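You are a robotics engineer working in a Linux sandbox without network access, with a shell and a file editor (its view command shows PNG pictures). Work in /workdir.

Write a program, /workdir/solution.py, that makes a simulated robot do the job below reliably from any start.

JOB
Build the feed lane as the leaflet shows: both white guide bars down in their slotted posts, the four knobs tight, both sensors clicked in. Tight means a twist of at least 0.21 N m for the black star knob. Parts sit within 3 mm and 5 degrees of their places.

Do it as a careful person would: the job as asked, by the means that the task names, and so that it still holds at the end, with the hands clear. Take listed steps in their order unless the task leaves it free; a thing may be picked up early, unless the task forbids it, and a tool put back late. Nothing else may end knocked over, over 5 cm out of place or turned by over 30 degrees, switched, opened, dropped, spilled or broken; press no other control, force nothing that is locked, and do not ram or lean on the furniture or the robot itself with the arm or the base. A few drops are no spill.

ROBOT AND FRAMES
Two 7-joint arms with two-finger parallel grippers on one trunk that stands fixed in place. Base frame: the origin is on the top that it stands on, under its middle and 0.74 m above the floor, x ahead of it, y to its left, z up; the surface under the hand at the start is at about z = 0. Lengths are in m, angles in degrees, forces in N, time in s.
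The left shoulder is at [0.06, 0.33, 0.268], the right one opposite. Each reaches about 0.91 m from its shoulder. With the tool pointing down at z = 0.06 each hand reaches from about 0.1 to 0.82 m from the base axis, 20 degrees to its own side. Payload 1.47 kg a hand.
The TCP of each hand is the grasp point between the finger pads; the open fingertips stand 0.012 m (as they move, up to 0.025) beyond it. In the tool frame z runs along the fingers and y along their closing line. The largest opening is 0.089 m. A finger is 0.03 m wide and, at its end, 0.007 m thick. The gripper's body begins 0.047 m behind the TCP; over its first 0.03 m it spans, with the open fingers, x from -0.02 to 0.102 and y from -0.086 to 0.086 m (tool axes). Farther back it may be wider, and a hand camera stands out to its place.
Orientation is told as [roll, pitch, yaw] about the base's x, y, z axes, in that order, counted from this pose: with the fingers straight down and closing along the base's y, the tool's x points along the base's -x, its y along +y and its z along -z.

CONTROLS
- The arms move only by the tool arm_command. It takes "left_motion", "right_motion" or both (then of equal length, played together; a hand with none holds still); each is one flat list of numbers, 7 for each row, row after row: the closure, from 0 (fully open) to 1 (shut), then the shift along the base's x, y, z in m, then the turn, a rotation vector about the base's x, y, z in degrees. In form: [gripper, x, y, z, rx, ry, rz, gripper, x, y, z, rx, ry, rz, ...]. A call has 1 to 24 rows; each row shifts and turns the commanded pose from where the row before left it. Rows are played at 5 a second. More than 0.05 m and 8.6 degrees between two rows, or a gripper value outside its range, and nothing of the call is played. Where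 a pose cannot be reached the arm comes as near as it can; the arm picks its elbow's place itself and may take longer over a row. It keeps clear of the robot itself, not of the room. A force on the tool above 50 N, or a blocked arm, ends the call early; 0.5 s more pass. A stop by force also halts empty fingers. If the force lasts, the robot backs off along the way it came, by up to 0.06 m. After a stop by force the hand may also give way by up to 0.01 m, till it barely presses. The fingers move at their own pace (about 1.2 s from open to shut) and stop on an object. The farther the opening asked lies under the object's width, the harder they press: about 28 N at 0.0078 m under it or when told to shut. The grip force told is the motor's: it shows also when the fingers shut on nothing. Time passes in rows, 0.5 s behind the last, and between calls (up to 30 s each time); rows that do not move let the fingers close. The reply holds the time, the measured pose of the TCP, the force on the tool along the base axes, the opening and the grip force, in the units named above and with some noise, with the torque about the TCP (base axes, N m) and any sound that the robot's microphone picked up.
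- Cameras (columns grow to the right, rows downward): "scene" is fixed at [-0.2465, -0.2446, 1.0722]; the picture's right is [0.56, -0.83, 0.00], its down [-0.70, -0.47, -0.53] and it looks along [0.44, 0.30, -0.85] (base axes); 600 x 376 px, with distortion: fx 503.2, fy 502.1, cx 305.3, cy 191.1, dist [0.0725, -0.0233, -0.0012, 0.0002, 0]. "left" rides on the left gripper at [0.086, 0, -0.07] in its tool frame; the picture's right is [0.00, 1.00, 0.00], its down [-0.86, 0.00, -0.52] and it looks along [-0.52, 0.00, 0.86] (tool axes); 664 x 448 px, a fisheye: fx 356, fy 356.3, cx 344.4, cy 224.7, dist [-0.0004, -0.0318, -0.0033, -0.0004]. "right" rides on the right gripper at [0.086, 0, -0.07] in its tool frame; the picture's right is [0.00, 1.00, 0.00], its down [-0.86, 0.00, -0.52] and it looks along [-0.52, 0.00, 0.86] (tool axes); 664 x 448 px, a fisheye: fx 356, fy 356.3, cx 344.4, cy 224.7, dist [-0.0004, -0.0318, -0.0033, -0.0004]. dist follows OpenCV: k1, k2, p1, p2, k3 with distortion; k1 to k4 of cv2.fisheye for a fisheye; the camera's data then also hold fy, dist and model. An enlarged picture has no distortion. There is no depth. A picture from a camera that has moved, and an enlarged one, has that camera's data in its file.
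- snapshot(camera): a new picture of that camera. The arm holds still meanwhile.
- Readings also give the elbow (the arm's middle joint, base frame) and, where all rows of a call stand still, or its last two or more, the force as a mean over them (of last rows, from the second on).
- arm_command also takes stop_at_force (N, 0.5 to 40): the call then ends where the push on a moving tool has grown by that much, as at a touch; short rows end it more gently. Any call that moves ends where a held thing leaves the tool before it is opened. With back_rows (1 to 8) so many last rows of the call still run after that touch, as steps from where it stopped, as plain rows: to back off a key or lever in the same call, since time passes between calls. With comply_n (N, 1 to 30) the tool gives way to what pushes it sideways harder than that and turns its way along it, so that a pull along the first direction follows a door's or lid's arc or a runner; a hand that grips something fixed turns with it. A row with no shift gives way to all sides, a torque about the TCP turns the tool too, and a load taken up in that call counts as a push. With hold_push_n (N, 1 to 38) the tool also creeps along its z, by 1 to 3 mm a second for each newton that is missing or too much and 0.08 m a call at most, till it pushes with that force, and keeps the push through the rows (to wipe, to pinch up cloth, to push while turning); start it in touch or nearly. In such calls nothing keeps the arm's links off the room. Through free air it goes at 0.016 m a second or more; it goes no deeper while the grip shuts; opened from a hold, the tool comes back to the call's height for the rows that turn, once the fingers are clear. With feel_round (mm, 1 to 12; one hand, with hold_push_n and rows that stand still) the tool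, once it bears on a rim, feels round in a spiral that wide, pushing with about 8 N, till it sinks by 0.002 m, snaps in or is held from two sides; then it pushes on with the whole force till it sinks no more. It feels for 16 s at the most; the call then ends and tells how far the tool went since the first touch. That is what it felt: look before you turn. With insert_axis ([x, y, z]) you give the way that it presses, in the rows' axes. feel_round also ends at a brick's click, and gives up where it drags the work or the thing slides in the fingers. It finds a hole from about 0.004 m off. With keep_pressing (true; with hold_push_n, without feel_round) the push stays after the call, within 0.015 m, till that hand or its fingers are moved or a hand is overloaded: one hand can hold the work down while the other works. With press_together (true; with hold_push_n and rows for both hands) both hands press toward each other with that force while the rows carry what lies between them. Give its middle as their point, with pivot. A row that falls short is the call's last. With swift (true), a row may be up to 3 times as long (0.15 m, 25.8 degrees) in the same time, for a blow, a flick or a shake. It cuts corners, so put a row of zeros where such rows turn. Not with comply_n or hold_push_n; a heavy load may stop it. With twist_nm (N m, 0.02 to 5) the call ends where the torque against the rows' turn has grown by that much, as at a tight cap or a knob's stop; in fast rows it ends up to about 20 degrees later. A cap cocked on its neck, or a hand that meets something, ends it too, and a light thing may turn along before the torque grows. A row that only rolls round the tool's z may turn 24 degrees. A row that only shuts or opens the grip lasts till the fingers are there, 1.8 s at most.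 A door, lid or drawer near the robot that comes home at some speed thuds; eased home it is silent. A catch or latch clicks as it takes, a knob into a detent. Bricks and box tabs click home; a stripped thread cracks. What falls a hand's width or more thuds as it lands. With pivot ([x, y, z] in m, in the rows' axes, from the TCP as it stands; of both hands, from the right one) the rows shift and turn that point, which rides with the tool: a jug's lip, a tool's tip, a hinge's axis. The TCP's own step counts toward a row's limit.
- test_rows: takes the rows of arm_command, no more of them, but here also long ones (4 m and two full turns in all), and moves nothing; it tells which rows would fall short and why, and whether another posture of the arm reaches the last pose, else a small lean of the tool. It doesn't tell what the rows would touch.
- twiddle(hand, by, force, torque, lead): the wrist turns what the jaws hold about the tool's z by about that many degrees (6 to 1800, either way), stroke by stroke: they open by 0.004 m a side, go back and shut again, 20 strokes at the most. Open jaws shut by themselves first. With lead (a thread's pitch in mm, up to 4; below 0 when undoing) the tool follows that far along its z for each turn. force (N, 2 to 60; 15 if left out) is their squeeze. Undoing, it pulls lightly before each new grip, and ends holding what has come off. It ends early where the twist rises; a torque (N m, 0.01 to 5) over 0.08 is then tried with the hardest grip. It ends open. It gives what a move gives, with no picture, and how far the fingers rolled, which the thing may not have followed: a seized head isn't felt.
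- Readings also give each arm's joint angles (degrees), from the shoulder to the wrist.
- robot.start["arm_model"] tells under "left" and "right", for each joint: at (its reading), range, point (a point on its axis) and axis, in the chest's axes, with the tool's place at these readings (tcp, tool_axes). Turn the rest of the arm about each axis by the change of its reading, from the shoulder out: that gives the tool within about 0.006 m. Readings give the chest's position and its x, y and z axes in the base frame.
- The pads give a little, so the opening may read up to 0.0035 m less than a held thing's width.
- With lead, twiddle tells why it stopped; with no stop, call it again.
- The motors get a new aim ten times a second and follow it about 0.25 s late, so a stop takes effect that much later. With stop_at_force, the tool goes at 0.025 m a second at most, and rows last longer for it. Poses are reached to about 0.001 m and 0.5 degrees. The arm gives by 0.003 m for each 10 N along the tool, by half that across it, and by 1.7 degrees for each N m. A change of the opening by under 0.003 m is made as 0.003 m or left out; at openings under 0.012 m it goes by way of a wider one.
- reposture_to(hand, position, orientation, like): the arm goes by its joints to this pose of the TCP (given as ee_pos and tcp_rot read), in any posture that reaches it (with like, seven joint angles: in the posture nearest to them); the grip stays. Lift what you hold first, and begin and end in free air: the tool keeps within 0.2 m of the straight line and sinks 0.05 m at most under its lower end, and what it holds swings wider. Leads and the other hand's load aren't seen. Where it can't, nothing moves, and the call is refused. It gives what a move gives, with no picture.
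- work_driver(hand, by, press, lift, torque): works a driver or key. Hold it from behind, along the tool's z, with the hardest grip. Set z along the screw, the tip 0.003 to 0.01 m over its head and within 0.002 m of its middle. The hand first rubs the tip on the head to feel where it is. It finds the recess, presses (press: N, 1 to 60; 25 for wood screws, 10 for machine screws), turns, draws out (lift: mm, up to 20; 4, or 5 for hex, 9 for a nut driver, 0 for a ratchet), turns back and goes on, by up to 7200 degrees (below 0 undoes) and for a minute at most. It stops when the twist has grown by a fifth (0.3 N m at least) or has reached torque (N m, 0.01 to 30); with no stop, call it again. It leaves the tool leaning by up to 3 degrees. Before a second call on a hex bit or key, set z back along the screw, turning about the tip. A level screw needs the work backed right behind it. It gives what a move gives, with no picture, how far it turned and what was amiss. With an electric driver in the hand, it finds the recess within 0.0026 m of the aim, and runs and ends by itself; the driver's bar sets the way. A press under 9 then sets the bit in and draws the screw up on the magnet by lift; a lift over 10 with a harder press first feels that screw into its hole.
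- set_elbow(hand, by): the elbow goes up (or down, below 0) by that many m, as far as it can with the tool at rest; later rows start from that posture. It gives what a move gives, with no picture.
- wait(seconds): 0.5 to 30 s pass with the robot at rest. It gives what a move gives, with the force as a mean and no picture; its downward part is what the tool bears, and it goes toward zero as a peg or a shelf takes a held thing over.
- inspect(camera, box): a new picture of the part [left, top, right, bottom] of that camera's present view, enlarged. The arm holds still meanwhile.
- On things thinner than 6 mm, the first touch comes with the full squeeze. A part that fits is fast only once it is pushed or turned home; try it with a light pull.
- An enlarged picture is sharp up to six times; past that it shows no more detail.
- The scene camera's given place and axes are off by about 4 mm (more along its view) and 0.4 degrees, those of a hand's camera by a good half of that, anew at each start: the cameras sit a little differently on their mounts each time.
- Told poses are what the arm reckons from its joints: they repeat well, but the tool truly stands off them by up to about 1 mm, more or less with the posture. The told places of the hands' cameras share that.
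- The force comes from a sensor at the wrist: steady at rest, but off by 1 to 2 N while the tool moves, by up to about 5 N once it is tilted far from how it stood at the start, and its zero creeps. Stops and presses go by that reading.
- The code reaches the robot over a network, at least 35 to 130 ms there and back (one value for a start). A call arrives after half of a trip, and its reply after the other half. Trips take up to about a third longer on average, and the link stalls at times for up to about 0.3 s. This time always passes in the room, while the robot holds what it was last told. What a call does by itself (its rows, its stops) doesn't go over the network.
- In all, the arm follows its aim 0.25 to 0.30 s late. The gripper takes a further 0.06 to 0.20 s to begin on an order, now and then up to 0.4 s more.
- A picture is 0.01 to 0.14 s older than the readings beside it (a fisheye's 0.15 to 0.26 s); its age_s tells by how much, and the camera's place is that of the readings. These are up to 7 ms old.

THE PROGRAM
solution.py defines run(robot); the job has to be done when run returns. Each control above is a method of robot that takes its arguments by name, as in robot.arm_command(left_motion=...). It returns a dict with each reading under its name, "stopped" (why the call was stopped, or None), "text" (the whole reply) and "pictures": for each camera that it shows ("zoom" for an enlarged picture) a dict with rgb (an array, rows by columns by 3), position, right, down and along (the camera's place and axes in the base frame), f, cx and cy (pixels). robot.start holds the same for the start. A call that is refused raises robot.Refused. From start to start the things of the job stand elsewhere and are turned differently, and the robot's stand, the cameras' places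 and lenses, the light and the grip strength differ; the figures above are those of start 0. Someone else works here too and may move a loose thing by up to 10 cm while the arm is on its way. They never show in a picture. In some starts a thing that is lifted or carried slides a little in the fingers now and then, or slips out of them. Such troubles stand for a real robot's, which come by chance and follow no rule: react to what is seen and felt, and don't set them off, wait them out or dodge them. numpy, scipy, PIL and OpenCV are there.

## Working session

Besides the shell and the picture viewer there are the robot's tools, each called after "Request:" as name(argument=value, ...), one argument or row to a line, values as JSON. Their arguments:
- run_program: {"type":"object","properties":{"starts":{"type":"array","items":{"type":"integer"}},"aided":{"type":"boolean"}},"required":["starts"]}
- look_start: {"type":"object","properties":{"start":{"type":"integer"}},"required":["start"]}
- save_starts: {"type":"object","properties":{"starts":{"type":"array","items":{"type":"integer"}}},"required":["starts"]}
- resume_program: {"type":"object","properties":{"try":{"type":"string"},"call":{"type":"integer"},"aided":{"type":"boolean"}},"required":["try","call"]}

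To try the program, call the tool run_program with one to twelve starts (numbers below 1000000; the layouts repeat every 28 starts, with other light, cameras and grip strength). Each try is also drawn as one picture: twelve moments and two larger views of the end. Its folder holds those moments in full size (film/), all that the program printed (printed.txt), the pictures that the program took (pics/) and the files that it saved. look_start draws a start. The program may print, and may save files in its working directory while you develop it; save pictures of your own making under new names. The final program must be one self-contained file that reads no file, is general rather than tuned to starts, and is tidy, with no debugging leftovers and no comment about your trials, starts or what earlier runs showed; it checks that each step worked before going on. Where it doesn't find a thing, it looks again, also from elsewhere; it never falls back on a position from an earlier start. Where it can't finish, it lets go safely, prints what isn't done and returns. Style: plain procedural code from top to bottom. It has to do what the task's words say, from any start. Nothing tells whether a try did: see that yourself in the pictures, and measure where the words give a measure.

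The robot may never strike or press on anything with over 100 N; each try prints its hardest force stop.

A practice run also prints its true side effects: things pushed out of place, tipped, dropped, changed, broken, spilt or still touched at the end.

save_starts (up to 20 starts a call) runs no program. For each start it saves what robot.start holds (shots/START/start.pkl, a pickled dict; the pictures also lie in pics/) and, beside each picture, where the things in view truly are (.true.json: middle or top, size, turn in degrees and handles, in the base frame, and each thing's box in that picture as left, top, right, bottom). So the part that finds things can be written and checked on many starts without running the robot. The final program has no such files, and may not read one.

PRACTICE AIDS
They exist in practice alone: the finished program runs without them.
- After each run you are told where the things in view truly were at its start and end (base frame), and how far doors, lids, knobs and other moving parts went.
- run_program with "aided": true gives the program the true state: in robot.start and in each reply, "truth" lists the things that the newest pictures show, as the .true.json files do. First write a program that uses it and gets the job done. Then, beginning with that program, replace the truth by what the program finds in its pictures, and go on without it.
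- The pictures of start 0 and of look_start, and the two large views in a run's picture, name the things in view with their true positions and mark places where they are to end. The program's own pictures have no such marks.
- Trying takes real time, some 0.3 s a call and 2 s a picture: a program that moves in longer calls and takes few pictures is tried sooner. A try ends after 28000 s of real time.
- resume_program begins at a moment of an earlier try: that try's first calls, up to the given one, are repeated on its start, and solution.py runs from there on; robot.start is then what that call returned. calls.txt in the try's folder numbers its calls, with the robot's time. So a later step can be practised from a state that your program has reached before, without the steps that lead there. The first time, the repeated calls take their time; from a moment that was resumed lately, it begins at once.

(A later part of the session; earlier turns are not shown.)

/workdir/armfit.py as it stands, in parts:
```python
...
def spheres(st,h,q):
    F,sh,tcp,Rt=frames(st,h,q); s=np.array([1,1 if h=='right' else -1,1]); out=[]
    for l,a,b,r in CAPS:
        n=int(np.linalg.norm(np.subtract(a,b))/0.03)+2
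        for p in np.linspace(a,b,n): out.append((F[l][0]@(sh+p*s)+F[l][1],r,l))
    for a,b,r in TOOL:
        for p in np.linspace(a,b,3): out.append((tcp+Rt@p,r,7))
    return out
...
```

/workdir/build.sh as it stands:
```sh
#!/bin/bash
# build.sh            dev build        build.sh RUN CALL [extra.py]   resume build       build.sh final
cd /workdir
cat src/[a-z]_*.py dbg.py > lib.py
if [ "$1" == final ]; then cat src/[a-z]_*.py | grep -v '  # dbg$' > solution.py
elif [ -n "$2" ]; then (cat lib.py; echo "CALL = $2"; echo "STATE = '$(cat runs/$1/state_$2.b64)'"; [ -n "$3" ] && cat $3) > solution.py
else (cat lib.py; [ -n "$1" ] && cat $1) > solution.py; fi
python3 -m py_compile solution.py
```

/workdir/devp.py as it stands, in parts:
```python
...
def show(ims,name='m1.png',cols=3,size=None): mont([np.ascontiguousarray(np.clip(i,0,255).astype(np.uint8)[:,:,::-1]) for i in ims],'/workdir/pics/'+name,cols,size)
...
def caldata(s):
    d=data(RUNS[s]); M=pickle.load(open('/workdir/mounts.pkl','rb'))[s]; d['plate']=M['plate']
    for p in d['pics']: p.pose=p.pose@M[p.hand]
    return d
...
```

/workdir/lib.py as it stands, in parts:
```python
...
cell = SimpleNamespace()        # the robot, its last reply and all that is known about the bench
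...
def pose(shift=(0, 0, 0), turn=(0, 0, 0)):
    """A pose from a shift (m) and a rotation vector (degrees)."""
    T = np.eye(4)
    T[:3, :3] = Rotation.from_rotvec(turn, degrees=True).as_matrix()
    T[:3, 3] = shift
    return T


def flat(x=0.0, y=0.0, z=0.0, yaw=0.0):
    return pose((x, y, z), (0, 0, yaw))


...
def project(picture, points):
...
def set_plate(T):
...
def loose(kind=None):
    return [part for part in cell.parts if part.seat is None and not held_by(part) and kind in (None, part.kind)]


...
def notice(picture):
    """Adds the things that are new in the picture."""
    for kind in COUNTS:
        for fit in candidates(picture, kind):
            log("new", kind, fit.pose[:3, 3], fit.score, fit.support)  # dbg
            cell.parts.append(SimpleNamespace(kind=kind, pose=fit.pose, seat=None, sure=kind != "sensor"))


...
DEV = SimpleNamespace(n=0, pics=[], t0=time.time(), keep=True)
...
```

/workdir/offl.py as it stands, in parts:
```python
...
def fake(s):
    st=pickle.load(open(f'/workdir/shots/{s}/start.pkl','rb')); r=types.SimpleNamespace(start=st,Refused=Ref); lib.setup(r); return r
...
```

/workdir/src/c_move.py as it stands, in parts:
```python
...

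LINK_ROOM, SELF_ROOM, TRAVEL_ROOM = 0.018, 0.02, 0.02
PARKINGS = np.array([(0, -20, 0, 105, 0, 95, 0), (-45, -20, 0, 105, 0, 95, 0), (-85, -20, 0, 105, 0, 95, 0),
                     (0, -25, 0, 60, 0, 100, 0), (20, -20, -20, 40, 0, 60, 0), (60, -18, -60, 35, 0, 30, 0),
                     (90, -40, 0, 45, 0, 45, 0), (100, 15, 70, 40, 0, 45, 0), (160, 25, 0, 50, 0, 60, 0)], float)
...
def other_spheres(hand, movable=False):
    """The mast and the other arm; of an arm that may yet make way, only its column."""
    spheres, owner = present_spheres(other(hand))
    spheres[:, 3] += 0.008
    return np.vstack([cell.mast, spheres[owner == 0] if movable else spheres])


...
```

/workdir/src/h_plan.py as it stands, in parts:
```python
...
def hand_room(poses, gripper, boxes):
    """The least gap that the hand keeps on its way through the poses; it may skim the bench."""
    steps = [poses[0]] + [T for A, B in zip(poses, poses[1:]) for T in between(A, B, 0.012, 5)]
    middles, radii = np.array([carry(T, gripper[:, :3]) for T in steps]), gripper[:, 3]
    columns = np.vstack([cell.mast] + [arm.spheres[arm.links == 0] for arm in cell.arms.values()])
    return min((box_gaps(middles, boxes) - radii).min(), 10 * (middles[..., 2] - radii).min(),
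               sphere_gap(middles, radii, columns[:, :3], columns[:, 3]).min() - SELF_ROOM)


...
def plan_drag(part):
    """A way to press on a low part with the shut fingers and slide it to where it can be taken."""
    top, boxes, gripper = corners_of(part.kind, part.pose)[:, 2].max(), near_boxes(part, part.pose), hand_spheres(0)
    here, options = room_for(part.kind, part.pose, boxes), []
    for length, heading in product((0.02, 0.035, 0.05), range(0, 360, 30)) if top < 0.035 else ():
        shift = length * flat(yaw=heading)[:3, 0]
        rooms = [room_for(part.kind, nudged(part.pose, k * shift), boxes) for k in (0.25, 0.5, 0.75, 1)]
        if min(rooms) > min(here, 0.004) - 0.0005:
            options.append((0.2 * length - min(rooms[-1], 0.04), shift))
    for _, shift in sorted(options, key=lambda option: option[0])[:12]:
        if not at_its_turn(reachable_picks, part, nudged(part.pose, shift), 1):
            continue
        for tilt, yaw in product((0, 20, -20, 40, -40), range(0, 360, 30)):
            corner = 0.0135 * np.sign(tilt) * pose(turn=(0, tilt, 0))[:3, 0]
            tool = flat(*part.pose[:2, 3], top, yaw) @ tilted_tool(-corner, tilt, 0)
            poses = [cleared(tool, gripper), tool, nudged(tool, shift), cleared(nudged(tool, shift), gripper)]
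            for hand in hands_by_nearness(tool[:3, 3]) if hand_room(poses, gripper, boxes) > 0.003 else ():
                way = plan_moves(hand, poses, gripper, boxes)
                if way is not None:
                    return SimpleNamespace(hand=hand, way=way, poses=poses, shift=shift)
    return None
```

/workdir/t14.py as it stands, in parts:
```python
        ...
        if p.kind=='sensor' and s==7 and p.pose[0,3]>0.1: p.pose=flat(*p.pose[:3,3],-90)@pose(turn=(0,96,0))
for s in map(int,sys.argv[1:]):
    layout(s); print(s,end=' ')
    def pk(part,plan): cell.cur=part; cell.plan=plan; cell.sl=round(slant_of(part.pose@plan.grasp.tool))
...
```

```bash
cd /workdir; python3 - <<'E'
def sub(path, old, new, count=1):
    s=open(path).read(); assert s.count(old)>=1, (path, old[:60]); open(path,'w').write(s.replace(old,new) if count==0 else s.replace(old,new,count))
sub('src/c_move.py','return np.vstack([cell.mast, spheres[owner == 0] if movable else spheres])','return np.vstack([cell.mast - MAST_LEEWAY, spheres[owner == 0] if movable else spheres])')
sub('src/c_move.py','LINK_ROOM, SELF_ROOM, TRAVEL_ROOM = 0.018, 0.02, 0.02\n','LINK_ROOM, SELF_ROOM, TRAVEL_ROOM = 0.018, 0.02, 0.02\nMAST_LEEWAY = (0, 0, 0, 0.008)      # the mast needs less room than the arms keep from each other\n')
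sub('src/h_plan.py','np.vstack([cell.mast] + [arm.spheres','np.vstack([cell.mast - MAST_LEEWAY] + [arm.spheres')
sub('src/h_plan.py','product((0.02, 0.035, 0.05), range(0, 360, 30))','product((0.02, 0.035, 0.06, 0.09), range(0, 360, 20))')
sub('src/h_plan.py','for k in (0.25, 0.5, 0.75, 1)]','for k in np.linspace(0.1, 1, 10)]')
sub('src/h_plan.py','key=lambda option: option[0])[:12]:','key=lambda option: option[0])[:25]:')
E
./build.sh; python3 - <<'E'
import sys; sys.path.insert(0,'/workdir')
from devp import *
fake(13); d=caldata(13); set_plate(d['plate']); lib.DEV.keep=False
for i,p in enumerate(d['pics']):
    if p.tag=='survey': notice(p)
ims=[]
for i,p in enumerate(d['pics']):
    u=project(p,(0.17,-0.319,0.013))
    if 30<u[0]<630 and 30<u[1]<420 and p.tag in('survey','close') : ims.append(cv2.resize(cv2.getRectSubPix(p.rgb,(100,100),tuple(u)),(330,330),interpolation=cv2.INTER_CUBIC))
show(ims,'m1.png',6)
for p in loose('sensor'): print(p.pose)
E
OMP_NUM_THREADS=1 timeout 560 python3 t14.py 0
```

```text
[0 0s] new bar [0.315 0.083 0.049] 0.952 0.603
[0 0s] new strip [ 0.395 -0.11   0.008] 0.934 0.703
[0 0s] new bridge [0.078 0.131 0.006] 0.71 0.693
[0 0s] new holder [ 0.445 -0.326  0.014] 0.812 0.676
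[0 0s] new post [ 0.17  -0.147  0.052] 0.798 0.472
[0 0s] new post [ 0.173 -0.013  0.052] 0.775 0.59
[0 0s] new block [0.538 0.153 0.027] 0.908 0.647
[0 0s] new post [0.277 0.278 0.052] 0.755 0.577
[0 0s] new knob [0.219 0.199 0.012] 0.758 0.508
[0 0s] new knob [0.48  0.232 0.012] 0.752 0.498
[0 0s] new bar [ 0.28  -0.395  0.049] 0.595 0.792
[0 0s] new strip [ 0.458 -0.159  0.008] 0.876 0.571
[0 0s] new bridge [ 0.438 -0.556  0.006] 0.881 0.756
[0 0s] new post [ 0.247 -0.481  0.053] 0.786 0.63
[0 0s] new sensor [ 0.367 -0.553  0.013] 1.077 0.328
[0 0s] new knob [ 0.252 -0.56   0.012] 0.723 0.558
[0 0s] new sensor [ 0.17  -0.318  0.013] 0.993 0.357
[0 0s] new knob [ 0.349 -0.453  0.012] 0.784 0.462
[[-0.    -0.968  0.249  0.367]
 [-0.     0.249  0.968 -0.553]
 [-1.     0.    -0.     0.013]
 [ 0.     0.     0.     1.   ]]
[[-0.    -0.714  0.7    0.17 ]
 [-0.     0.7    0.714 -0.318]
 [-1.     0.    -0.     0.013]
 [ 0.     0.     0.     1.   ]]
0 stR stL blL [5]poR poL poL (poL15>0.39,0.13) poL15 [4]baR baL brR brL knR knL knL (knR30>0.30,-0.08)[2] knR seR46 seR36 
```

View /workdir/pics/m1.png

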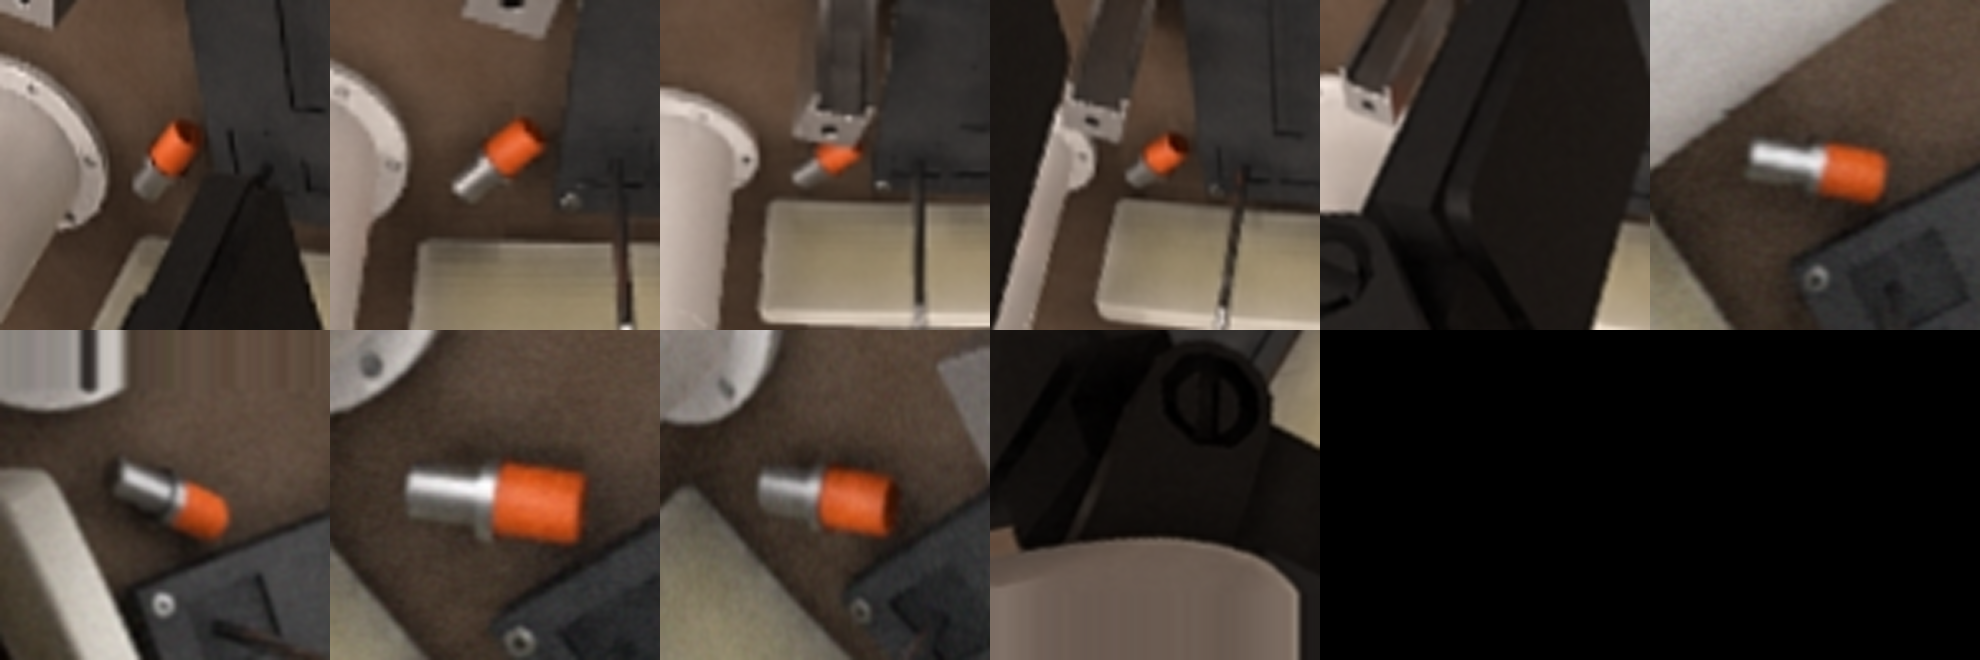

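```bash
cd /workdir; python3 - <<'E'
s=open('t14.py').read()
s=s.replace("for s in map(int,sys.argv[1:]):\n    layout","        if p.kind=='sensor' and s==13 and p.pose[0,3]<0.2: p.pose=flat(*p.pose[:3,3],45.6)@pose(turn=(0,90,0))\nfor s in map(int,sys.argv[1:]):\n    layout")
open('t14.py','w').write(s)
E
OMP_NUM_THREADS=1 timeout 560 python3 t14.py 13 7; ./build.sh
```

```text
13 stR stR blR AHEAD sensor [8]poR poR poR poL AHEAD sensor [8]baR baR brR brR knR knR knR knL seR46 !! no sensor can be reached [array([ 0.17 , -0.319,  0.013])] [5] 
7 stR stR blR AHEAD sensor <drag seR40 [-0.035  0.   ]>[5]poR poR poL poL [3]baR baR15 brR brL knR knR knR knL seR41 (seR30>0.45,-0.14) seR35 
```

Request:
run_program(
  starts=[0,1,5,6,7,12],
  aided=true,
)

```text
start 0: the program ran to its end; ended at 131 s after 86 calls; force stops 0; side effects: none; picture: runs/015_start0/film.png
truly, at the start (base frame, m): green slide strip middle [0.367, 0.18, 0.008], turned -90.0 degrees; white guide bar middle [0.233, 0.433, 0.05], turned 2.0 degrees; blue bridge middle [0.428, 0.612, 0.006], turned 104.0 degrees; green slide strip middle [0.417, 0.207, 0.008], turned -85.0 degrees; white guide bar middle [0.269, -0.054, 0.05], turned -8.0 degrees; blue bridge middle [0.494, -0.204, 0.006], turned 174.0 degrees; slotted post middle [0.112, 0.492, 0.052], turned -124.0 degrees; slotted post middle [0.395, 0.532, 0.052], turned -27.0 degrees; slotted post middle [0.264, -0.287, 0.052], turned -108.0 degrees; slotted post middle [0.123, 0.104, 0.052], turned -118.0 degrees; red stop block middle [0.293, 0.515, 0.028], turned 156.0 degrees; orange sensor middle [0.098, -0.124, 0.013], turned -19.0 degrees; orange sensor middle [0.37, -0.177, 0.013], turned -68.0 degrees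; black star knob middle [0.015, 0.475, 0.012], turned 2.0 degrees; black star knob middle [0.216, 0.593, 0.012], turned -120.0 degrees; black star knob middle [0.093, 0.027, 0.012], turned 155.0 degrees
truly, at the end (base frame, m): green slide strip middle [0.367, 0.18, 0.008], turned -90.0 degrees; white guide bar middle [0.233, 0.433, 0.05], turned 2.0 degrees; blue bridge middle [0.428, 0.612, 0.006], turned 104.0 degrees; green slide strip middle [0.417, 0.207, 0.008], turned -85.0 degrees; white guide bar middle [0.269, -0.054, 0.05], turned -8.0 degrees; blue bridge middle [0.494, -0.204, 0.006], turned 174.0 degrees; slotted post middle [0.112, 0.492, 0.052], turned -124.0 degrees; slotted post middle [0.395, 0.532, 0.052], turned -27.0 degrees; slotted post middle [0.264, -0.287, 0.052], turned -108.0 degrees; slotted post middle [0.123, 0.104, 0.052], turned -118.0 degrees; red stop block middle [0.293, 0.515, 0.028], turned 156.0 degrees; orange sensor middle [0.098, -0.124, 0.013], turned -19.0 degrees; orange sensor middle [0.37, -0.177, 0.013], turned -68.0 degrees; black star knob middle [0.015, 0.475, 0.012], turned 2.0 degrees; black star knob middle [0.216, 0.593, 0.012], turned -120.0 degrees; black star knob middle [0.093, 0.027, 0.012], turned 155.0 degrees
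.268 -0.052  0.049] 0.904 0.739
[59 87s] new strip [0.418 0.208 0.008] 0.886 0.637
[59 87s] new bridge [ 0.495 -0.203  0.006] 0.845 0.741
[59 87s] new holder [0.395 0.022 0.014] 0.856 0.622
[59 87s] new post [0.123 0.105 0.053] 0.655 0.658
[59 87s] new knob [ 0.264 -0.121  0.012] 0.796 0.418
[59 87s] new knob [0.093 0.029 0.012] 0.78 0.355
[62 92s] new strip [0.366 0.18  0.008] 0.756 0.739
[70 109s] new sensor [ 0.371 -0.179  0.013] 1.045 0.458
[73 113s] new post [ 0.263 -0.288  0.052] 0.864 0.579
[74 115s] STRAYED right [ 134.2   59.3 -150.   119.2   28.1  113.7  154.3] [ 146.5    79.95 -165.46  124.62   19.84  133.25  154.58] [ 163.2   76.  -164.8  126.1   18.8  127.7  170.6] 0.085
[75 116s] STRAYED right [ 163.2   76.  -164.8  126.1   18.8  127.7  170.6] [ 146.5    79.95 -165.46  124.62   19.84  133.25  154.58] [ 139.7   81.4 -165.9  124.    19.8  135.4  148. ] 0.035
[79 122s] STRAYED right [ 136.5   69.8 -168.9  100.4   -5.5  128.4  148.4] [ 146.5    79.95 -165.46  124.62   19.84  133.25  154.58] [ 139.6   81.5 -165.7  124.    19.9  135.5  147.8] 0.036
[80 124s] STRAYED right [ 139.6   81.5 -165.7  124.    19.9  135.5  147.8] [ 149.54   68.72 -162.32  116.73   24.35  133.14  156.16] [ 142.5   70.8 -162.5  116.2   24.9  135.7  149.9] 0.034
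[84 128s] STRAYED right [ 134.2   76.5 -160.   134.6   39.2  134.8  138.5] [ 146.5    79.95 -165.46  124.62   19.84  133.25  154.58] [ 139.7   81.6 -166.3  124.1   20.   135.5  148. ] 0.035
[85 130s] STRAYED right [ 139.7   81.6 -166.3  124.1   20.   135.5  148. ] [ 126.66   63.7  -169.    146.34   29.94  134.25  116.18] [ 119.5   65.  -165.6  145.6   29.3  137.4  110.1] 0.035
[86 131s] STRAYED right [ 119.5   65.  -165.6  145.6   29.3  137.4  110.1] [ 132.93   69.7  -167.3   147.16   26.53  131.17  125.13] [ 125.5   71.3 -164.6  146.6   26.3  134.2  118.4] 0.038
Traceback (most recent call last):
  File "solution.py", line 962, in view_from_above
    if aim_camera(hand, point, distance, yaws_near(present_yaw(hand))):
       ~~~~~~~~~~^^^^^^^^^^^^^^^^^^^^^^^^^^^^^^^^^^^^^^^^^^^^^^^^^^^^^
  File "solution.py", line 942, in aim_camera
    go_to(hand, way, beads(point, T[:3, 3], 0.07))
    ~~~~~^^^^^^^^^^^^^^^^^^^^^^^^^^^^^^^^^^^^^^^^^
  File "solution.py", line 513, in go_to
    travel(hand, way[0])
    ~~~~~~^^^^^^^^^^^^^^
  File "solution.py", line 485, in travel
    raise Trouble("the arm did not take the planned posture")
<run_path>.Trouble: the arm did not take the planned posture
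[86 131s] end 188 s real 13 s cpu

start 1: the program ran to its end; ended at 4151 s after 2822 calls; force stops 0; side effects: none; picture: runs/015_start1/film.png
truly, at the start (base frame, m): green slide strip middle [0.4, -0.147, 0.008], turned -96.0 degrees; white guide bar middle [0.369, 0.126, 0.05], turned 8.0 degrees; blue bridge middle [0.387, 0.205, 0.006], turned 83.0 degrees; green slide strip middle [0.478, -0.057, 0.008], turned -97.0 degrees; white guide bar middle [0.426, -0.392, 0.05], turned 0.0 degrees; blue bridge middle [0.513, -0.476, 0.006], turned 121.0 degrees; slotted post middle [0.124, 0.228, 0.052], turned -6.0 degrees; slotted post middle [0.486, 0.337, 0.052], turned 127.0 degrees; slotted post middle [0.029, -0.448, 0.052], turned -156.0 degrees; slotted post middle [0.296, -0.507, 0.052], turned -23.0 degrees; red stop block middle [0.436, 0.276, 0.028], turned -83.0 degrees; orange sensor middle [0.276, -0.591, 0.013], turned 108.0 degrees; orange sensor middle [0.47, -0.308, 0.032], turned 87.0 degrees; black star knob middle [0.096, -0.032, 0.012], turned -161.0 degrees; black star knob middle [0.194, 0.207, 0.012], turned -68.0 degrees; black star knob middle [0.174, -0.461, 0.012], turned 167.0 degrees
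truly, at the end (base frame, m): green slide strip middle [0.305, -0.15, 0.019], turned -90.0 degrees; white guide bar middle [0.336, -0.15, 0.066], turned 90.0 degrees; blue bridge middle [0.284, 0.016, 0.122], turned 90.0 degrees; white guide bar middle [0.234, -0.15, 0.066], turned -90.0 degrees; blue bridge middle [0.286, -0.317, 0.122], turned 90.0 degrees; slotted post middle [0.233, 0.009, 0.063], turned 91.0 degrees; slotted post middle [0.337, 0.009, 0.063], turned 89.0 degrees; slotted post middle [0.337, -0.309, 0.063], turned -89.0 degrees; slotted post middle [0.233, -0.309, 0.063], turned -90.0 degrees; red stop block middle [0.285, -0.315, 0.039], turned 90.0 degrees; orange sensor middle [0.276, -0.591, 0.013], turned 108.0 degrees; orange sensor middle [0.47, -0.308, 0.032], turned 87.0 degrees; black star knob middle [0.21, 0.135, 0.012], turned -180.0 degrees; black star knob middle [0.233, 0.016, 0.14], turned -100.0 degrees; black star knob middle [0.337, -0.316, 0.145], turned -170.0 degrees; black star knob middle [0.233, -0.316, 0.14], turned -10.0 degrees
9.59 137.94   7.48  94.99 162.12] [-63.3 -66.2 -15.2 137.2  16.3  98.5 148.4] 0.089
[2580 3821s] REFUSED right [-52.6 -67.8  -7.8 138.3   0.3 101.2 159.1] [-56.29 -80.12  -5.97 157.92  -6.02 102.08 162.12] [-46.6 -60.5 -12.5 151.9  -6.2 102.3  67.1] reposture_to was refused: it found no way there; nothing moved
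[2606 3858s] plan knob right [0.205 0.135 0.012] 1 0.0
[2611 3869s] locate knob [ 4.09 -0.55  0.29] [0.003 0.008 0.   ] 0.471 [0.449 0.506] [0.386 0.211 0.94 ]
[2613 3871s] locate knob [0.532 0.964 0.807] [ 0.008 -0.022 -0.   ] 0.561 [0.51 0.63] [0.176 0.045 0.277]
[2617 3877s] grip 0.028 [0.088 0.163 0.329] [-0.32 -0.92  0.74]
[2618 3879s] lifted 0.028 [-0.2 -1.1 -0.1] [-0.03 -0.    0.  ]
[2625 3890s] in hand [-0.241  0.385  0.287] [ 0.134 -0.2   -0.   ] [0.499 0.53 ] [0.497 0.596 0.535]
[2625 3890s] base [-0.626 -0.053 -0.313] [-0.029  0.012 -0.052] 0.301 [0.321 0.208 0.581]
Trouble: the arm fell short of its aim.
Trouble: the arm fell short of its aim.
[2637 3910s] in hand [ 3.37 -0.03 -3.1 ] [-0.02  3.4   0.01] [0.505 0.567] [0.563 0.5   0.609]
[2640 3912s] in hand [-0.324 -0.108  0.31 ] [-0.077 -0.298  0.004] [0.562 0.564] [0.573 0.532 0.591]
[2642 3915s] set down [0.45 0.09 3.73]
[2645 3920s] checkpoint
[2784 4094s] plan knob right [0.205 0.135 0.012] 1 0.0
[2791 4109s] locate knob [ 4.59 -0.47  0.3 ] [0.003 0.008 0.   ] 0.479 [0.452 0.516] [0.388 0.209 0.939]
[2793 4111s] locate knob [0.667 0.723 0.461] [-0.001 -0.022 -0.   ] 0.566 [0.507 0.644] [0.18  0.045 0.28 ]
[2797 4118s] grip 0.028 [-0.157 -0.097 -0.229] [-0.05 -0.61  0.82]
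[2798 4119s] lifted 0.028 [-0.5 -1.2  0.8] [ 0.   -0.06  0.01]
[2803 4126s] in hand [2.63 0.14 6.91] [-0.07  2.73  0.  ] [0.19  0.489] [0.511 0.48  0.516]
[2803 4126s] base [-0.432  1.193  0.035] [-0.011  0.009 -0.006] 0.384 [0.314 0.178 0.747]
Trouble: the arm fell short of its aim.
Trouble: the arm fell short of its aim.
[2814 4140s] in hand [-0.603  0.033 -0.571] [-0.03  3.61 -0.  ] [0.453 0.517] [0.508 0.46  0.56 ]
[2817 4143s] in hand [0.094 0.19  0.248] [-0.09  -0.244  0.01 ] [0.519 0.52 ] [0.535 0.519 0.556]
[2819 4146s] set down [-0.17  0.41  3.81]
Traceback (most recent call last):
  File "solution.py", line 1857, in run
    real_run(robot)
    ~~~~~~~~^^^^^^^
  File "solution.py", line 1816, in run
    build()
    ~~~~~^^
  File "solution.py", line 1808, in build
    raise Trouble(f"not every {kind} is in its place")
<run_path>.Trouble: not every knob is in its place
[2822 4151s] end 3760 s real 244 s cpu

start 5: the program ran to its end; ended at 1360 s after 862 calls; force stops 0; side effects: none; picture: runs/015_start5/film.png
truly, at the start (base frame, m): green slide strip middle [0.412, -0.151, 0.008], turned -92.0 degrees; white guide bar middle [0.38, 0.104, 0.05], turned 0.0 degrees; blue bridge middle [0.282, 0.361, 0.006], turned 116.0 degrees; green slide strip middle [0.467, -0.138, 0.008], turned -83.0 degrees; white guide bar middle [0.376, -0.411, 0.05], turned -1.0 degrees; blue bridge middle [0.377, -0.548, 0.006], turned 39.0 degrees; slotted post middle [0.247, 0.182, 0.052], turned -25.0 degrees; slotted post middle [0.419, 0.035, 0.052], turned -176.0 degrees; slotted post middle [0.005, -0.22, 0.052], turned -36.0 degrees; slotted post middle [0.449, -0.689, 0.052], turned -112.0 degrees; red stop block middle [0.121, -0.113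, 0.028], turned -106.0 degrees; orange sensor middle [0.227, -0.479, 0.013], turned -66.0 degrees; orange sensor middle [0.38, -0.306, 0.027], turned 46.0 degrees; black star knob middle [0.391, 0.221, 0.012], turned 109.0 degrees; black star knob middle [0.468, 0.257, 0.012], turned -96.0 degrees; black star knob middle [0.155, -0.223, 0.012], turned -147.0 degrees
truly, at the end (base frame, m): green slide strip middle [0.305, -0.15, 0.019], turned -90.0 degrees; white guide bar middle [0.232, -0.149, 0.066], turned 90.0 degrees; blue bridge middle [0.285, 0.016, 0.122], turned 90.0 degrees; green slide strip middle [0.265, -0.15, 0.019], turned -90.0 degrees; white guide bar middle [0.337, -0.152, 0.066], turned -90.0 degrees; blue bridge middle [0.286, -0.316, 0.122], turned 90.0 degrees; slotted post middle [0.233, 0.01, 0.063], turned 90.0 degrees; slotted post middle [0.337, 0.009, 0.063], turned 90.0 degrees; slotted post middle [0.233, -0.309, 0.063], turned -89.0 degrees; slotted post middle [0.337, -0.309, 0.063], turned -90.0 degrees; red stop block middle [0.286, -0.315, 0.039], turned -90.0 degrees; orange sensor middle [0.227, -0.479, 0.013], turned -66.0 degrees; orange sensor middle [0.38, -0.306, 0.027], turned 46.0 degrees; black star knob middle [0.391, 0.221, 0.012], turned 109.0 degrees; black star knob middle [0.468, 0.257, 0.012], turned -96.0 degrees; black star knob middle [0.155, -0.223, 0.012], turned -147.0 degrees
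way there; nothing moved
[838 1332s] REFUSED left [  45.5   11.4   18.4   90.4  -23.2   67.2 -144.8] [  66.79   18.6    15.68   96.37   -5.43   65.78 -126.08] [ 88.3 -39.8  -0.9  44.6   2.9  45.3 126.9] reposture_to was refused: it found no way there; nothing moved
Trouble: the arm did not take the planned posture.
[840 1334s] checkpoint
[840 1334s] plan knob left [ 0.154 -0.222  0.012] 0 0.001
[842 1336s] REFUSED left [  45.6   11.5   18.4   90.5  -23.3   67.1 -144.6] [  60.33   19.36   23.28   96.3    -8.24   66.04 -124.21] [ 88.3 -39.7  -0.8  44.4   2.7  45.5 126.4] reposture_to was refused: it found no way there; nothing moved
[843 1336s] REFUSED left [  45.6   11.5   18.4   90.5  -23.3   67.1 -144.6] [  60.33   19.36   23.28   96.3    -8.24   66.04 -124.21] [ 88.3 -39.7  -0.8  44.4   2.7  45.5 126.4] reposture_to was refused: it found no way there; nothing moved
[846 1339s] REFUSED left [  83.3   11.4    1.    98.9  -40.7   66.1 -103.3] [  60.33   19.36   23.28   96.3    -8.24   66.04 -124.21] [ 88.4 -39.7  -0.9  44.4   2.7  45.5 126.3] reposture_to was refused: it found no way there; nothing moved
[850 1344s] REFUSED left [  47.1   -0.4   26.9   88.5   -3.4   60.5 -128.8] [  60.33   19.36   23.28   96.3    -8.24   66.04 -124.21] [ 88.7 -39.6  -0.9  44.2   2.7  45.7 125.7] reposture_to was refused: it found no way there; nothing moved
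[853 1347s] REFUSED left [  41.5   19.1   16.5   96.4   -0.6   56.6 -137.7] [  60.33   19.36   23.28   96.3    -8.24   66.04 -124.21] [ 88.6 -39.7  -0.8  44.4   2.8  45.6 125.7] reposture_to was refused: it found no way there; nothing moved
[857 1353s] REFUSED left [  51.5    9.3   11.3   94.7    5.    47.5 -134.6] [  60.33   19.36   23.28   96.3    -8.24   66.04 -124.21] [ 88.6 -39.7  -0.9  44.4   2.9  45.6 125.7] reposture_to was refused: it found no way there; nothing moved
[860 1357s] REFUSED left [  48.7   10.    14.8   93.8   -0.2   47.3 -138.8] [  60.33   19.36   23.28   96.3    -8.24   66.04 -124.21] [ 88.6 -39.8  -0.9  44.5   2.9  45.5 125.7] reposture_to was refused: it found no way there; nothing moved
Trouble: the arm did not take the planned posture.
Traceback (most recent call last):
  File "solution.py", line 1857, in run
    real_run(robot)
    ~~~~~~~~^^^^^^^
  File "solution.py", line 1816, in run
    build()
    ~~~~~^^
  File "solution.py", line 1808, in build
    raise Trouble(f"not every {kind} is in its place")
<run_path>.Trouble: not every knob is in its place
[862 1360s] end 1472 s real 63 s cpu

start 6: the program ran to its end; ended at 144 s after 99 calls; force stops 0; side effects: none; picture: runs/015_start6/film.png
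truly, at the start (base frame, m): green slide strip middle [0.385, -0.24, 0.008], turned -91.0 degrees; white guide bar middle [0.372, 0.022, 0.05], turned 3.0 degrees; blue bridge middle [0.355, 0.107, 0.006], turned 103.0 degrees; green slide strip middle [0.458, -0.245, 0.008], turned -81.0 degrees; white guide bar middle [0.402, -0.521, 0.05], turned -2.0 degrees; blue bridge middle [0.138, -0.483, 0.006], turned -11.0 degrees; slotted post middle [0.53, 0.132, 0.052], turned -47.0 degrees; slotted post middle [0.38, 0.2, 0.052], turned 18.0 degrees; slotted post middle [0.423, -0.74, 0.052], turned -133.0 degrees; slotted post middle [0.503, -0.603, 0.052], turned 105.0 degrees; red stop block middle [0.461, -0.06, 0.028], turned 48.0 degrees; orange sensor middle [0.335, -0.589, 0.013], turned 133.0 degrees; orange sensor middle [0.295, -0.68, 0.013], turned -157.0 degrees; black star knob middle [0.083, 0.07, 0.012], turned 116.0 degrees; black star knob middle [0.421, 0.266, 0.012], turned 54.0 degrees; black star knob middle [0.09, -0.669, 0.012], turned 177.0 degrees
truly, at the end (base frame, m): green slide strip middle [0.385, -0.24, 0.008], turned -91.0 degrees; white guide bar middle [0.372, 0.022, 0.05], turned 3.0 degrees; blue bridge middle [0.355, 0.107, 0.006], turned 103.0 degrees; green slide strip middle [0.458, -0.245, 0.008], turned -81.0 degrees; white guide bar middle [0.402, -0.521, 0.05], turned -2.0 degrees; blue bridge middle [0.138, -0.483, 0.006], turned -11.0 degrees; slotted post middle [0.53, 0.132, 0.052], turned -47.0 degrees; slotted post middle [0.38, 0.2, 0.052], turned 18.0 degrees; slotted post middle [0.423, -0.74, 0.052], turned -133.0 degrees; slotted post middle [0.503, -0.603, 0.052], turned 105.0 degrees; red stop block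 middle [0.461, -0.06, 0.028], turned 48.0 degrees; orange sensor middle [0.335, -0.589, 0.013], turned 133.0 degrees; orange sensor middle [0.295, -0.68, 0.013], turned -157.0 degrees; black star knob middle [0.083, 0.07, 0.012], turned 116.0 degrees; black star knob middle [0.421, 0.266, 0.012], turned 54.0 degrees; black star knob middle [0.09, -0.669, 0.012], turned 177.0 degrees
.2  98.9 -65.2] [ 64.87 -79.04 -14.58 125.04 -19.41 131.98 -83.33] [  37.7  -72.6  -14.2  127.1  -16.5  123.9 -107.9] 0.137
[74 106s] new bridge [ 0.137 -0.484  0.006] 0.899 0.69
[74 106s] new sensor [ 0.336 -0.588  0.013] 0.728 0.222
[74 106s] new knob [ 0.088 -0.669  0.012] 0.723 0.566
[74 106s] new knob [ 0.07  -0.601  0.012] 0.758 0.564
[78 112s] new bar [ 0.402 -0.52   0.049] 0.78 0.667
[78 112s] new post [ 0.504 -0.593  0.052] 0.656 0.395
[82 116s] new post [ 0.422 -0.738  0.052] 0.751 0.534
[84 121s] STRAYED right [  97.5  -55.7  -79.7   67.4  -51.9  123.5 -141.1] [  79.47  -75.14  -39.89   87.47  -70.18  138.78 -128.94] [  60.7  -57.1  -55.4   90.5  -51.6  118.  -140.3] 0.115
[85 122s] STRAYED right [  60.7  -57.1  -55.4   90.5  -51.6  118.  -140.3] [  79.47  -75.14  -39.89   87.47  -70.18  138.78 -128.94] [  60.8  -57.   -55.4   90.4  -51.5  118.1 -140.4] 0.115
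[86 123s] STRAYED right [  60.8  -57.   -55.4   90.4  -51.5  118.1 -140.4] [  62.11  -57.54  -36.71   92.64  -67.    118.39 -120.01] [  51.1  -51.   -39.6   93.9  -58.2  109.  -123.9] 0.052
[90 128s] STRAYED right [  55.4  -59.   -22.4   83.5  -52.7  136.1 -133.7] [  79.47  -75.14  -39.89   87.47  -70.18  138.78 -128.94] [  67.5  -64.6  -50.2   89.4  -58.6  125.5 -135.4] 0.072
[92 132s] STRAYED right [  61.   -70.9  -57.8  101.   -32.1  118.4 -130.1] [  55.48  -78.42  -64.58  112.2    -6.32  112.53 -123.27] [  51.   -68.4  -67.9  112.4   -1.6  111.9 -132.5] 0.054
[96 139s] STRAYED right [  85.8  -64.2  -54.4  102.5  -62.8  104.6 -150.7] [  79.47  -75.14  -39.89   87.47  -70.18  138.78 -128.94] [  62.6  -59.5  -53.7   90.3  -53.8  120.2 -138.5] 0.102
[99 144s] STRAYED right [  63.2  -80.2  -24.8   58.7  -40.    85.5 -118.5] [  71.33  -77.67  -32.34   73.08  -55.09  112.14 -123.72] [  48.7  -57.   -58.5   76.7  -21.2   94.4 -142.1] 0.142
Traceback (most recent call last):
  File "solution.py", line 962, in view_from_above
    if aim_camera(hand, point, distance, yaws_near(present_yaw(hand))):
       ~~~~~~~~~~^^^^^^^^^^^^^^^^^^^^^^^^^^^^^^^^^^^^^^^^^^^^^^^^^^^^^
  File "solution.py", line 942, in aim_camera
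    go_to(hand, way, beads(point, T[:3, 3], 0.07))
    ~~~~~^^^^^^^^^^^^^^^^^^^^^^^^^^^^^^^^^^^^^^^^^
  File "solution.py", line 513, in go_to
    travel(hand, way[0])
    ~~~~~~^^^^^^^^^^^^^^
  File "solution.py", line 485, in travel
    raise Trouble("the arm did not take the planned posture")
<run_path>.Trouble: the arm did not take the planned posture
[99 144s] end 180 s real 10 s cpu

start 7: the program ran to its end; ended at 1928 s after 814 calls; force stops 0; side effects: none; picture: runs/015_start7/film.png
truly, at the start (base frame, m): green slide strip middle [0.394, -0.225, 0.008], turned -91.0 degrees; white guide bar middle [0.329, -0.026, 0.05], turned -8.0 degrees; blue bridge middle [0.438, 0.109, 0.006], turned -99.0 degrees; green slide strip middle [0.469, -0.256, 0.008], turned -89.0 degrees; white guide bar middle [0.366, -0.537, 0.05], turned -1.0 degrees; blue bridge middle [0.421, -0.642, 0.006], turned 91.0 degrees; slotted post middle [0.143, 0.089, 0.052], turned -34.0 degrees; slotted post middle [0.247, 0.235, 0.052], turned -4.0 degrees; slotted post middle [0.271, -0.647, 0.052], turned -96.0 degrees; slotted post middle [0.566, -0.625, 0.052], turned 173.0 degrees; red stop block middle [0.269, 0.053, 0.028], turned -18.0 degrees; orange sensor middle [0.041, -0.443, 0.013], turned 113.0 degrees; orange sensor middle [0.188, -0.405, 0.013], turned -147.0 degrees; black star knob middle [0.233, 0.166, 0.012], turned 36.0 degrees; black star knob middle [0.487, 0.188, 0.012], turned 61.0 degrees; black star knob middle [0.437, -0.723, 0.012], turned -104.0 degrees
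truly, at the end (base frame, m): green slide strip middle [0.306, -0.249, 0.019], turned -90.0 degrees; white guide bar middle [0.337, -0.252, 0.066], turned -90.0 degrees; blue bridge middle [0.286, -0.084, 0.122], turned -90.0 degrees; green slide strip middle [0.265, -0.25, 0.019], turned -90.0 degrees; white guide bar middle [0.233, -0.252, 0.066], turned -90.0 degrees; blue bridge middle [0.286, -0.416, 0.122], turned 90.0 degrees; slotted post middle [0.233, -0.091, 0.063], turned 90.0 degrees; slotted post middle [0.337, -0.091, 0.063], turned 91.0 degrees; slotted post middle [0.233, -0.41, 0.063], turned -90.0 degrees; slotted post middle [0.337, -0.409, 0.063], turned -90.0 degrees; red stop block middle [0.285, -0.415, 0.039], turned -90.0 degrees; orange sensor middle [0.286, -0.416, 0.131], turned -83.0 degrees; orange sensor middle [0.286, -0.084, 0.132], turned 169.0 degrees; black star knob middle [0.233, -0.084, 0.14], turned -2.0 degrees; black star knob middle [0.337, -0.084, 0.14], turned 32.0 degrees; black star knob middle [0.233, -0.416, 0.14], turned -133.0 degrees
 0.916 -0.   ] 1.164 0.417
[755 1835s] relay sensor right [ 0.442 -0.135  0.013] [ 0.445 -0.144  0.027] 30.0
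[760 1848s] locate sensor [-0.354 -0.248  0.003] [-2.99 -1.31 -0.56] 0.463 [0.486 0.538] [0.742 0.399 0.932]
[762 1850s] locate sensor [-0.544  0.268  0.565] [2.94 1.26 0.17] 0.539 [0.414 0.651] [0.354 0.044 0.193]
[766 1856s] grip 0.026 [-0.068  0.733 -0.141] [0.16 0.23 0.17]
[767 1857s] lifted 0.026 [ 0.2  0.  -0.6] [0.016 0.035 0.014]
[770 1863s] REFUSED right [ -77.7   -5.4   84.4   99.1 -154.3  -63.9   74.7] [ -60.63   45.63   68.53  111.58 -155.98  -50.47   74.17] [  1.  -19.8  -0.8 104.8  -0.2  95.2 -85.9] reposture_to was refused: it found no way there; nothing moved
[778 1871s] in hand [-1.337 -0.327  1.05 ] [0.096 1.067 0.166] [0.519 0.512] [0.521 0.569 0.472]
[781 1873s] in hand [-0.418 -0.048  0.585] [ 0.122 -0.206  0.201] [0.599 0.599] [0.626 0.671 0.62 ]
[783 1876s] set down [ 0.435 -0.165 -0.162]
[786 1881s] checkpoint
[786 1881s] plan sensor right [ 0.445 -0.144  0.027] 0 0.0
[791 1890s] locate sensor [-0.052 -0.425 -0.264] [0.178 0.069 0.   ] 0.372 [0.375 0.382] [0.445 0.268 0.966]
[793 1892s] locate sensor [0.846 0.421 0.303] [ 0.856 -0.076 -0.001] 0.581 [0.569 0.657] [0.166 0.042 0.374]
[797 1898s] grip 0.021 [-0.129 -0.3   -0.112] [0.13 0.27 0.26]
[798 1900s] lifted 0.021 [ 0.   0.  -0.7] [ 0.01 -0.03  0.01]
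[806 1910s] in hand [-0.145  0.107  0.426] [-0.086  0.399  0.   ] [0.391 0.373] [0.448 0.425 0.404]
[806 1910s] base [ 0.948 -0.194 -0.919] [ 0.04  -0.019  0.057] 0.573 [0.11  0.14  0.326]
[808 1916s] sank 1.226 [0.  0.5 0.9]
[809 1924s]   felt : it sank and bears again, or is held from two sides; the commanded pose is now the measured one ({"right joints allow a turn about the tool's z of": [100.0, -50.0], 'the right tool went since the first touch': [-0.0001, -0.001, -0.0038], 'head pan, tilt': [-21.7, 60.2], 'heard': 'snap', 'stopped in row 2 (right hand)': 'it sank and bears again, or is held from two sides; the commanded pose is now the measured one'}, "right joints allow a turn about the tool's z of: [100.0, -50.0] | the right tool went since the first touch: [-0.0001, -0.001, -0.0038] | head pan, tilt: [-21.7, 60.2] | heard: snap | stopped in row 2 (right hand): it sank and bears again, or is held from two sides; the commanded pose is now the mea")
[809 1924s]   at [-0.06 -0.58 -2.57] False
[814 1928s] seat sensor [ 0.704 -0.048 -0.698] [ 2.26  0.01 -0.  ] 0.604 [0.049 0.185 0.365]
[814 1928s] end 1999 s real 84 s cpu

start 12: the program ran to its end; ended at 1882 s after 812 calls; force stops 0; side effects: none; picture: runs/015_start12/film.png
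truly, at the start (base frame, m): green slide strip middle [0.39, 0.018, 0.008], turned -91.0 degrees; white guide bar middle [0.33, 0.258, 0.05], turned -16.0 degrees; blue bridge middle [0.574, 0.303, 0.006], turned -4.0 degrees; green slide strip middle [0.451, -0.054, 0.008], turned -82.0 degrees; white guide bar middle [0.421, -0.311, 0.05], turned -6.0 degrees; blue bridge middle [0.433, -0.377, 0.006], turned -89.0 degrees; slotted post middle [0.082, 0.104, 0.052], turned -166.0 degrees; slotted post middle [0.038, 0.202, 0.052], turned -50.0 degrees; slotted post middle [0.141, -0.089, 0.052], turned -35.0 degrees; slotted post middle [0.055, -0.151, 0.052], turned 135.0 degrees; red stop block middle [0.155, 0.015, 0.028], turned -95.0 degrees; orange sensor middle [0.414, -0.552, 0.013], turned -47.0 degrees; orange sensor middle [0.276, -0.435, 0.013], turned 175.0 degrees; black star knob middle [0.415, 0.361, 0.012], turned -29.0 degrees; black star knob middle [0.294, 0.35, 0.012], turned 50.0 degrees; black star knob middle [0.184, -0.249, 0.012], turned -94.0 degrees
truly, at the end (base frame, m): green slide strip middle [0.265, -0.049, 0.023], turned -90.0 degrees; white guide bar middle [0.234, -0.052, 0.066], turned -90.0 degrees; blue bridge middle [0.286, 0.116, 0.122], turned -90.0 degrees; green slide strip middle [0.305, -0.05, 0.019], turned -90.0 degrees; white guide bar middle [0.337, -0.051, 0.066], turned -90.0 degrees; blue bridge middle [0.286, -0.216, 0.122], turned -90.0 degrees; slotted post middle [0.337, 0.109, 0.063], turned 91.0 degrees; slotted post middle [0.233, 0.109, 0.063], turned 90.0 degrees; slotted post middle [0.233, -0.209, 0.063], turned -90.0 degrees; slotted post middle [0.337, -0.209, 0.063], turned -90.0 degrees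; red stop block middle [0.286, -0.215, 0.039], turned -90.0 degrees; orange sensor middle [0.286, 0.116, 0.131], turned 90.0 degrees; orange sensor middle [0.286, -0.216, 0.131], turned 84.0 degrees; black star knob middle [0.233, 0.116, 0.14], turned -59.0 degrees; black star knob middle [0.337, 0.116, 0.14], turned 30.0 degrees; black star knob middle [0.233, -0.216, 0.14], turned -128.0 degrees
27 -0.328  0.579] [0.065 0.77  0.178] 0.601 [0.664 0.569] [0.28  0.044 0.38 ]
[767 1808s] grip 0.026 [ 0.517 -0.188  0.182] [ 0.19 -0.57  1.19]
[768 1809s] lifted 0.026 [ 0.1 -0.6  0.4] [ 0.02  -0.002  0.009]
[770 1812s] REFUSED right [  61.8  -39.9  -58.9  135.4  145.4  -73.4 -152. ] [  47.19   -9.45  -49.42  136.91   90.48  -12.31 -126.22] [ 43.  -31.    1.5 147.8  -0.2  62.8 134.8] reposture_to was refused: it found no way there; nothing moved
[772 1815s] REFUSED right [  65.6  -21.9  -48.9  134.9  110.4  -37.2 -121.7] [ 72.16  -4.89 -40.89 134.4   74.28  -2.24 -91.21] [ 43.  -31.    1.5 147.8  -0.2  62.8 134.8] reposture_to was refused: it found no way there; nothing moved
[778 1824s] in hand [-0.084 -0.415  0.218] [-0.001 -0.312 -0.014] [0.564 0.571] [0.579 0.57  0.602]
[781 1826s] in hand [-0.08   0.049 -0.45 ] [-0.002  0.277 -0.04 ] [0.577 0.574] [0.606 0.59  0.631]
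[783 1829s] set down [-0.02   0.153  1.025]
[786 1834s] checkpoint
[786 1834s] plan sensor right [ 0.445 -0.066  0.013] 0 45.0
[790 1839s] locate sensor [ 3.24  0.77 -0.04] [ 2.01 -0.18  0.45] 0.535 [0.487 0.653] [0.368 0.561 0.989]
[792 1841s] locate sensor [ 0.482 -0.986  1.044] [ 3.79 -0.26 -1.22] 0.513 [0.474 0.677] [0.132 0.07  0.513]
[796 1848s] grip 0.02 [ 0.039  0.74  -0.066] [ 0.36 -0.63  0.87]
[797 1849s] lifted 0.02 [ 0.3 -1.3  0.5] [0.001 0.02  0.002]
[804 1859s] in hand [ 1.177 -0.346  0.176] [-0.088  0.151  0.088] [0.471 0.493] [0.507 0.375 0.496]
[804 1859s] base [ 1.193 -0.402 -0.366] [ 0.161 -0.024 -0.086] 0.552 [0.113 0.253 0.154]
[806 1862s] sank 25.36 [ 0.3 -0.8  1.2]
[807 1878s]   felt : it sank and bears again, or is held from two sides; the commanded pose is now the measured one ({"right joints allow a turn about the tool's z of": [200.0, -150.0], 'the right tool went since the first touch': [-0.0012, 0.0041, -0.0305], 'head pan, tilt': [-9.9, 64.5], 'heard': 'snap', 'stopped in row 2 (right hand)': 'it sank and bears again, or is held from two sides; the commanded pose is now the measured one'}, "right joints allow a turn about the tool's z of: [200.0, -150.0] | the right tool went since the first touch: [-0.0012, 0.0041, -0.0305] | head pan, tilt: [-9.9, 64.5] | heard: snap | stopped in row 2 (right hand): it sank and bears again, or is held from two sides; the commanded pose is now the mea")
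[807 1878s]   at [-1.5   4.66 -5.64] False
[812 1882s] seat sensor [0.697 1.048 0.284] [-0.236 -0.063  0.   ] 0.503 [0.055 0.395 0.176]
[812 1882s] end 1958 s real 78 s cpu
```

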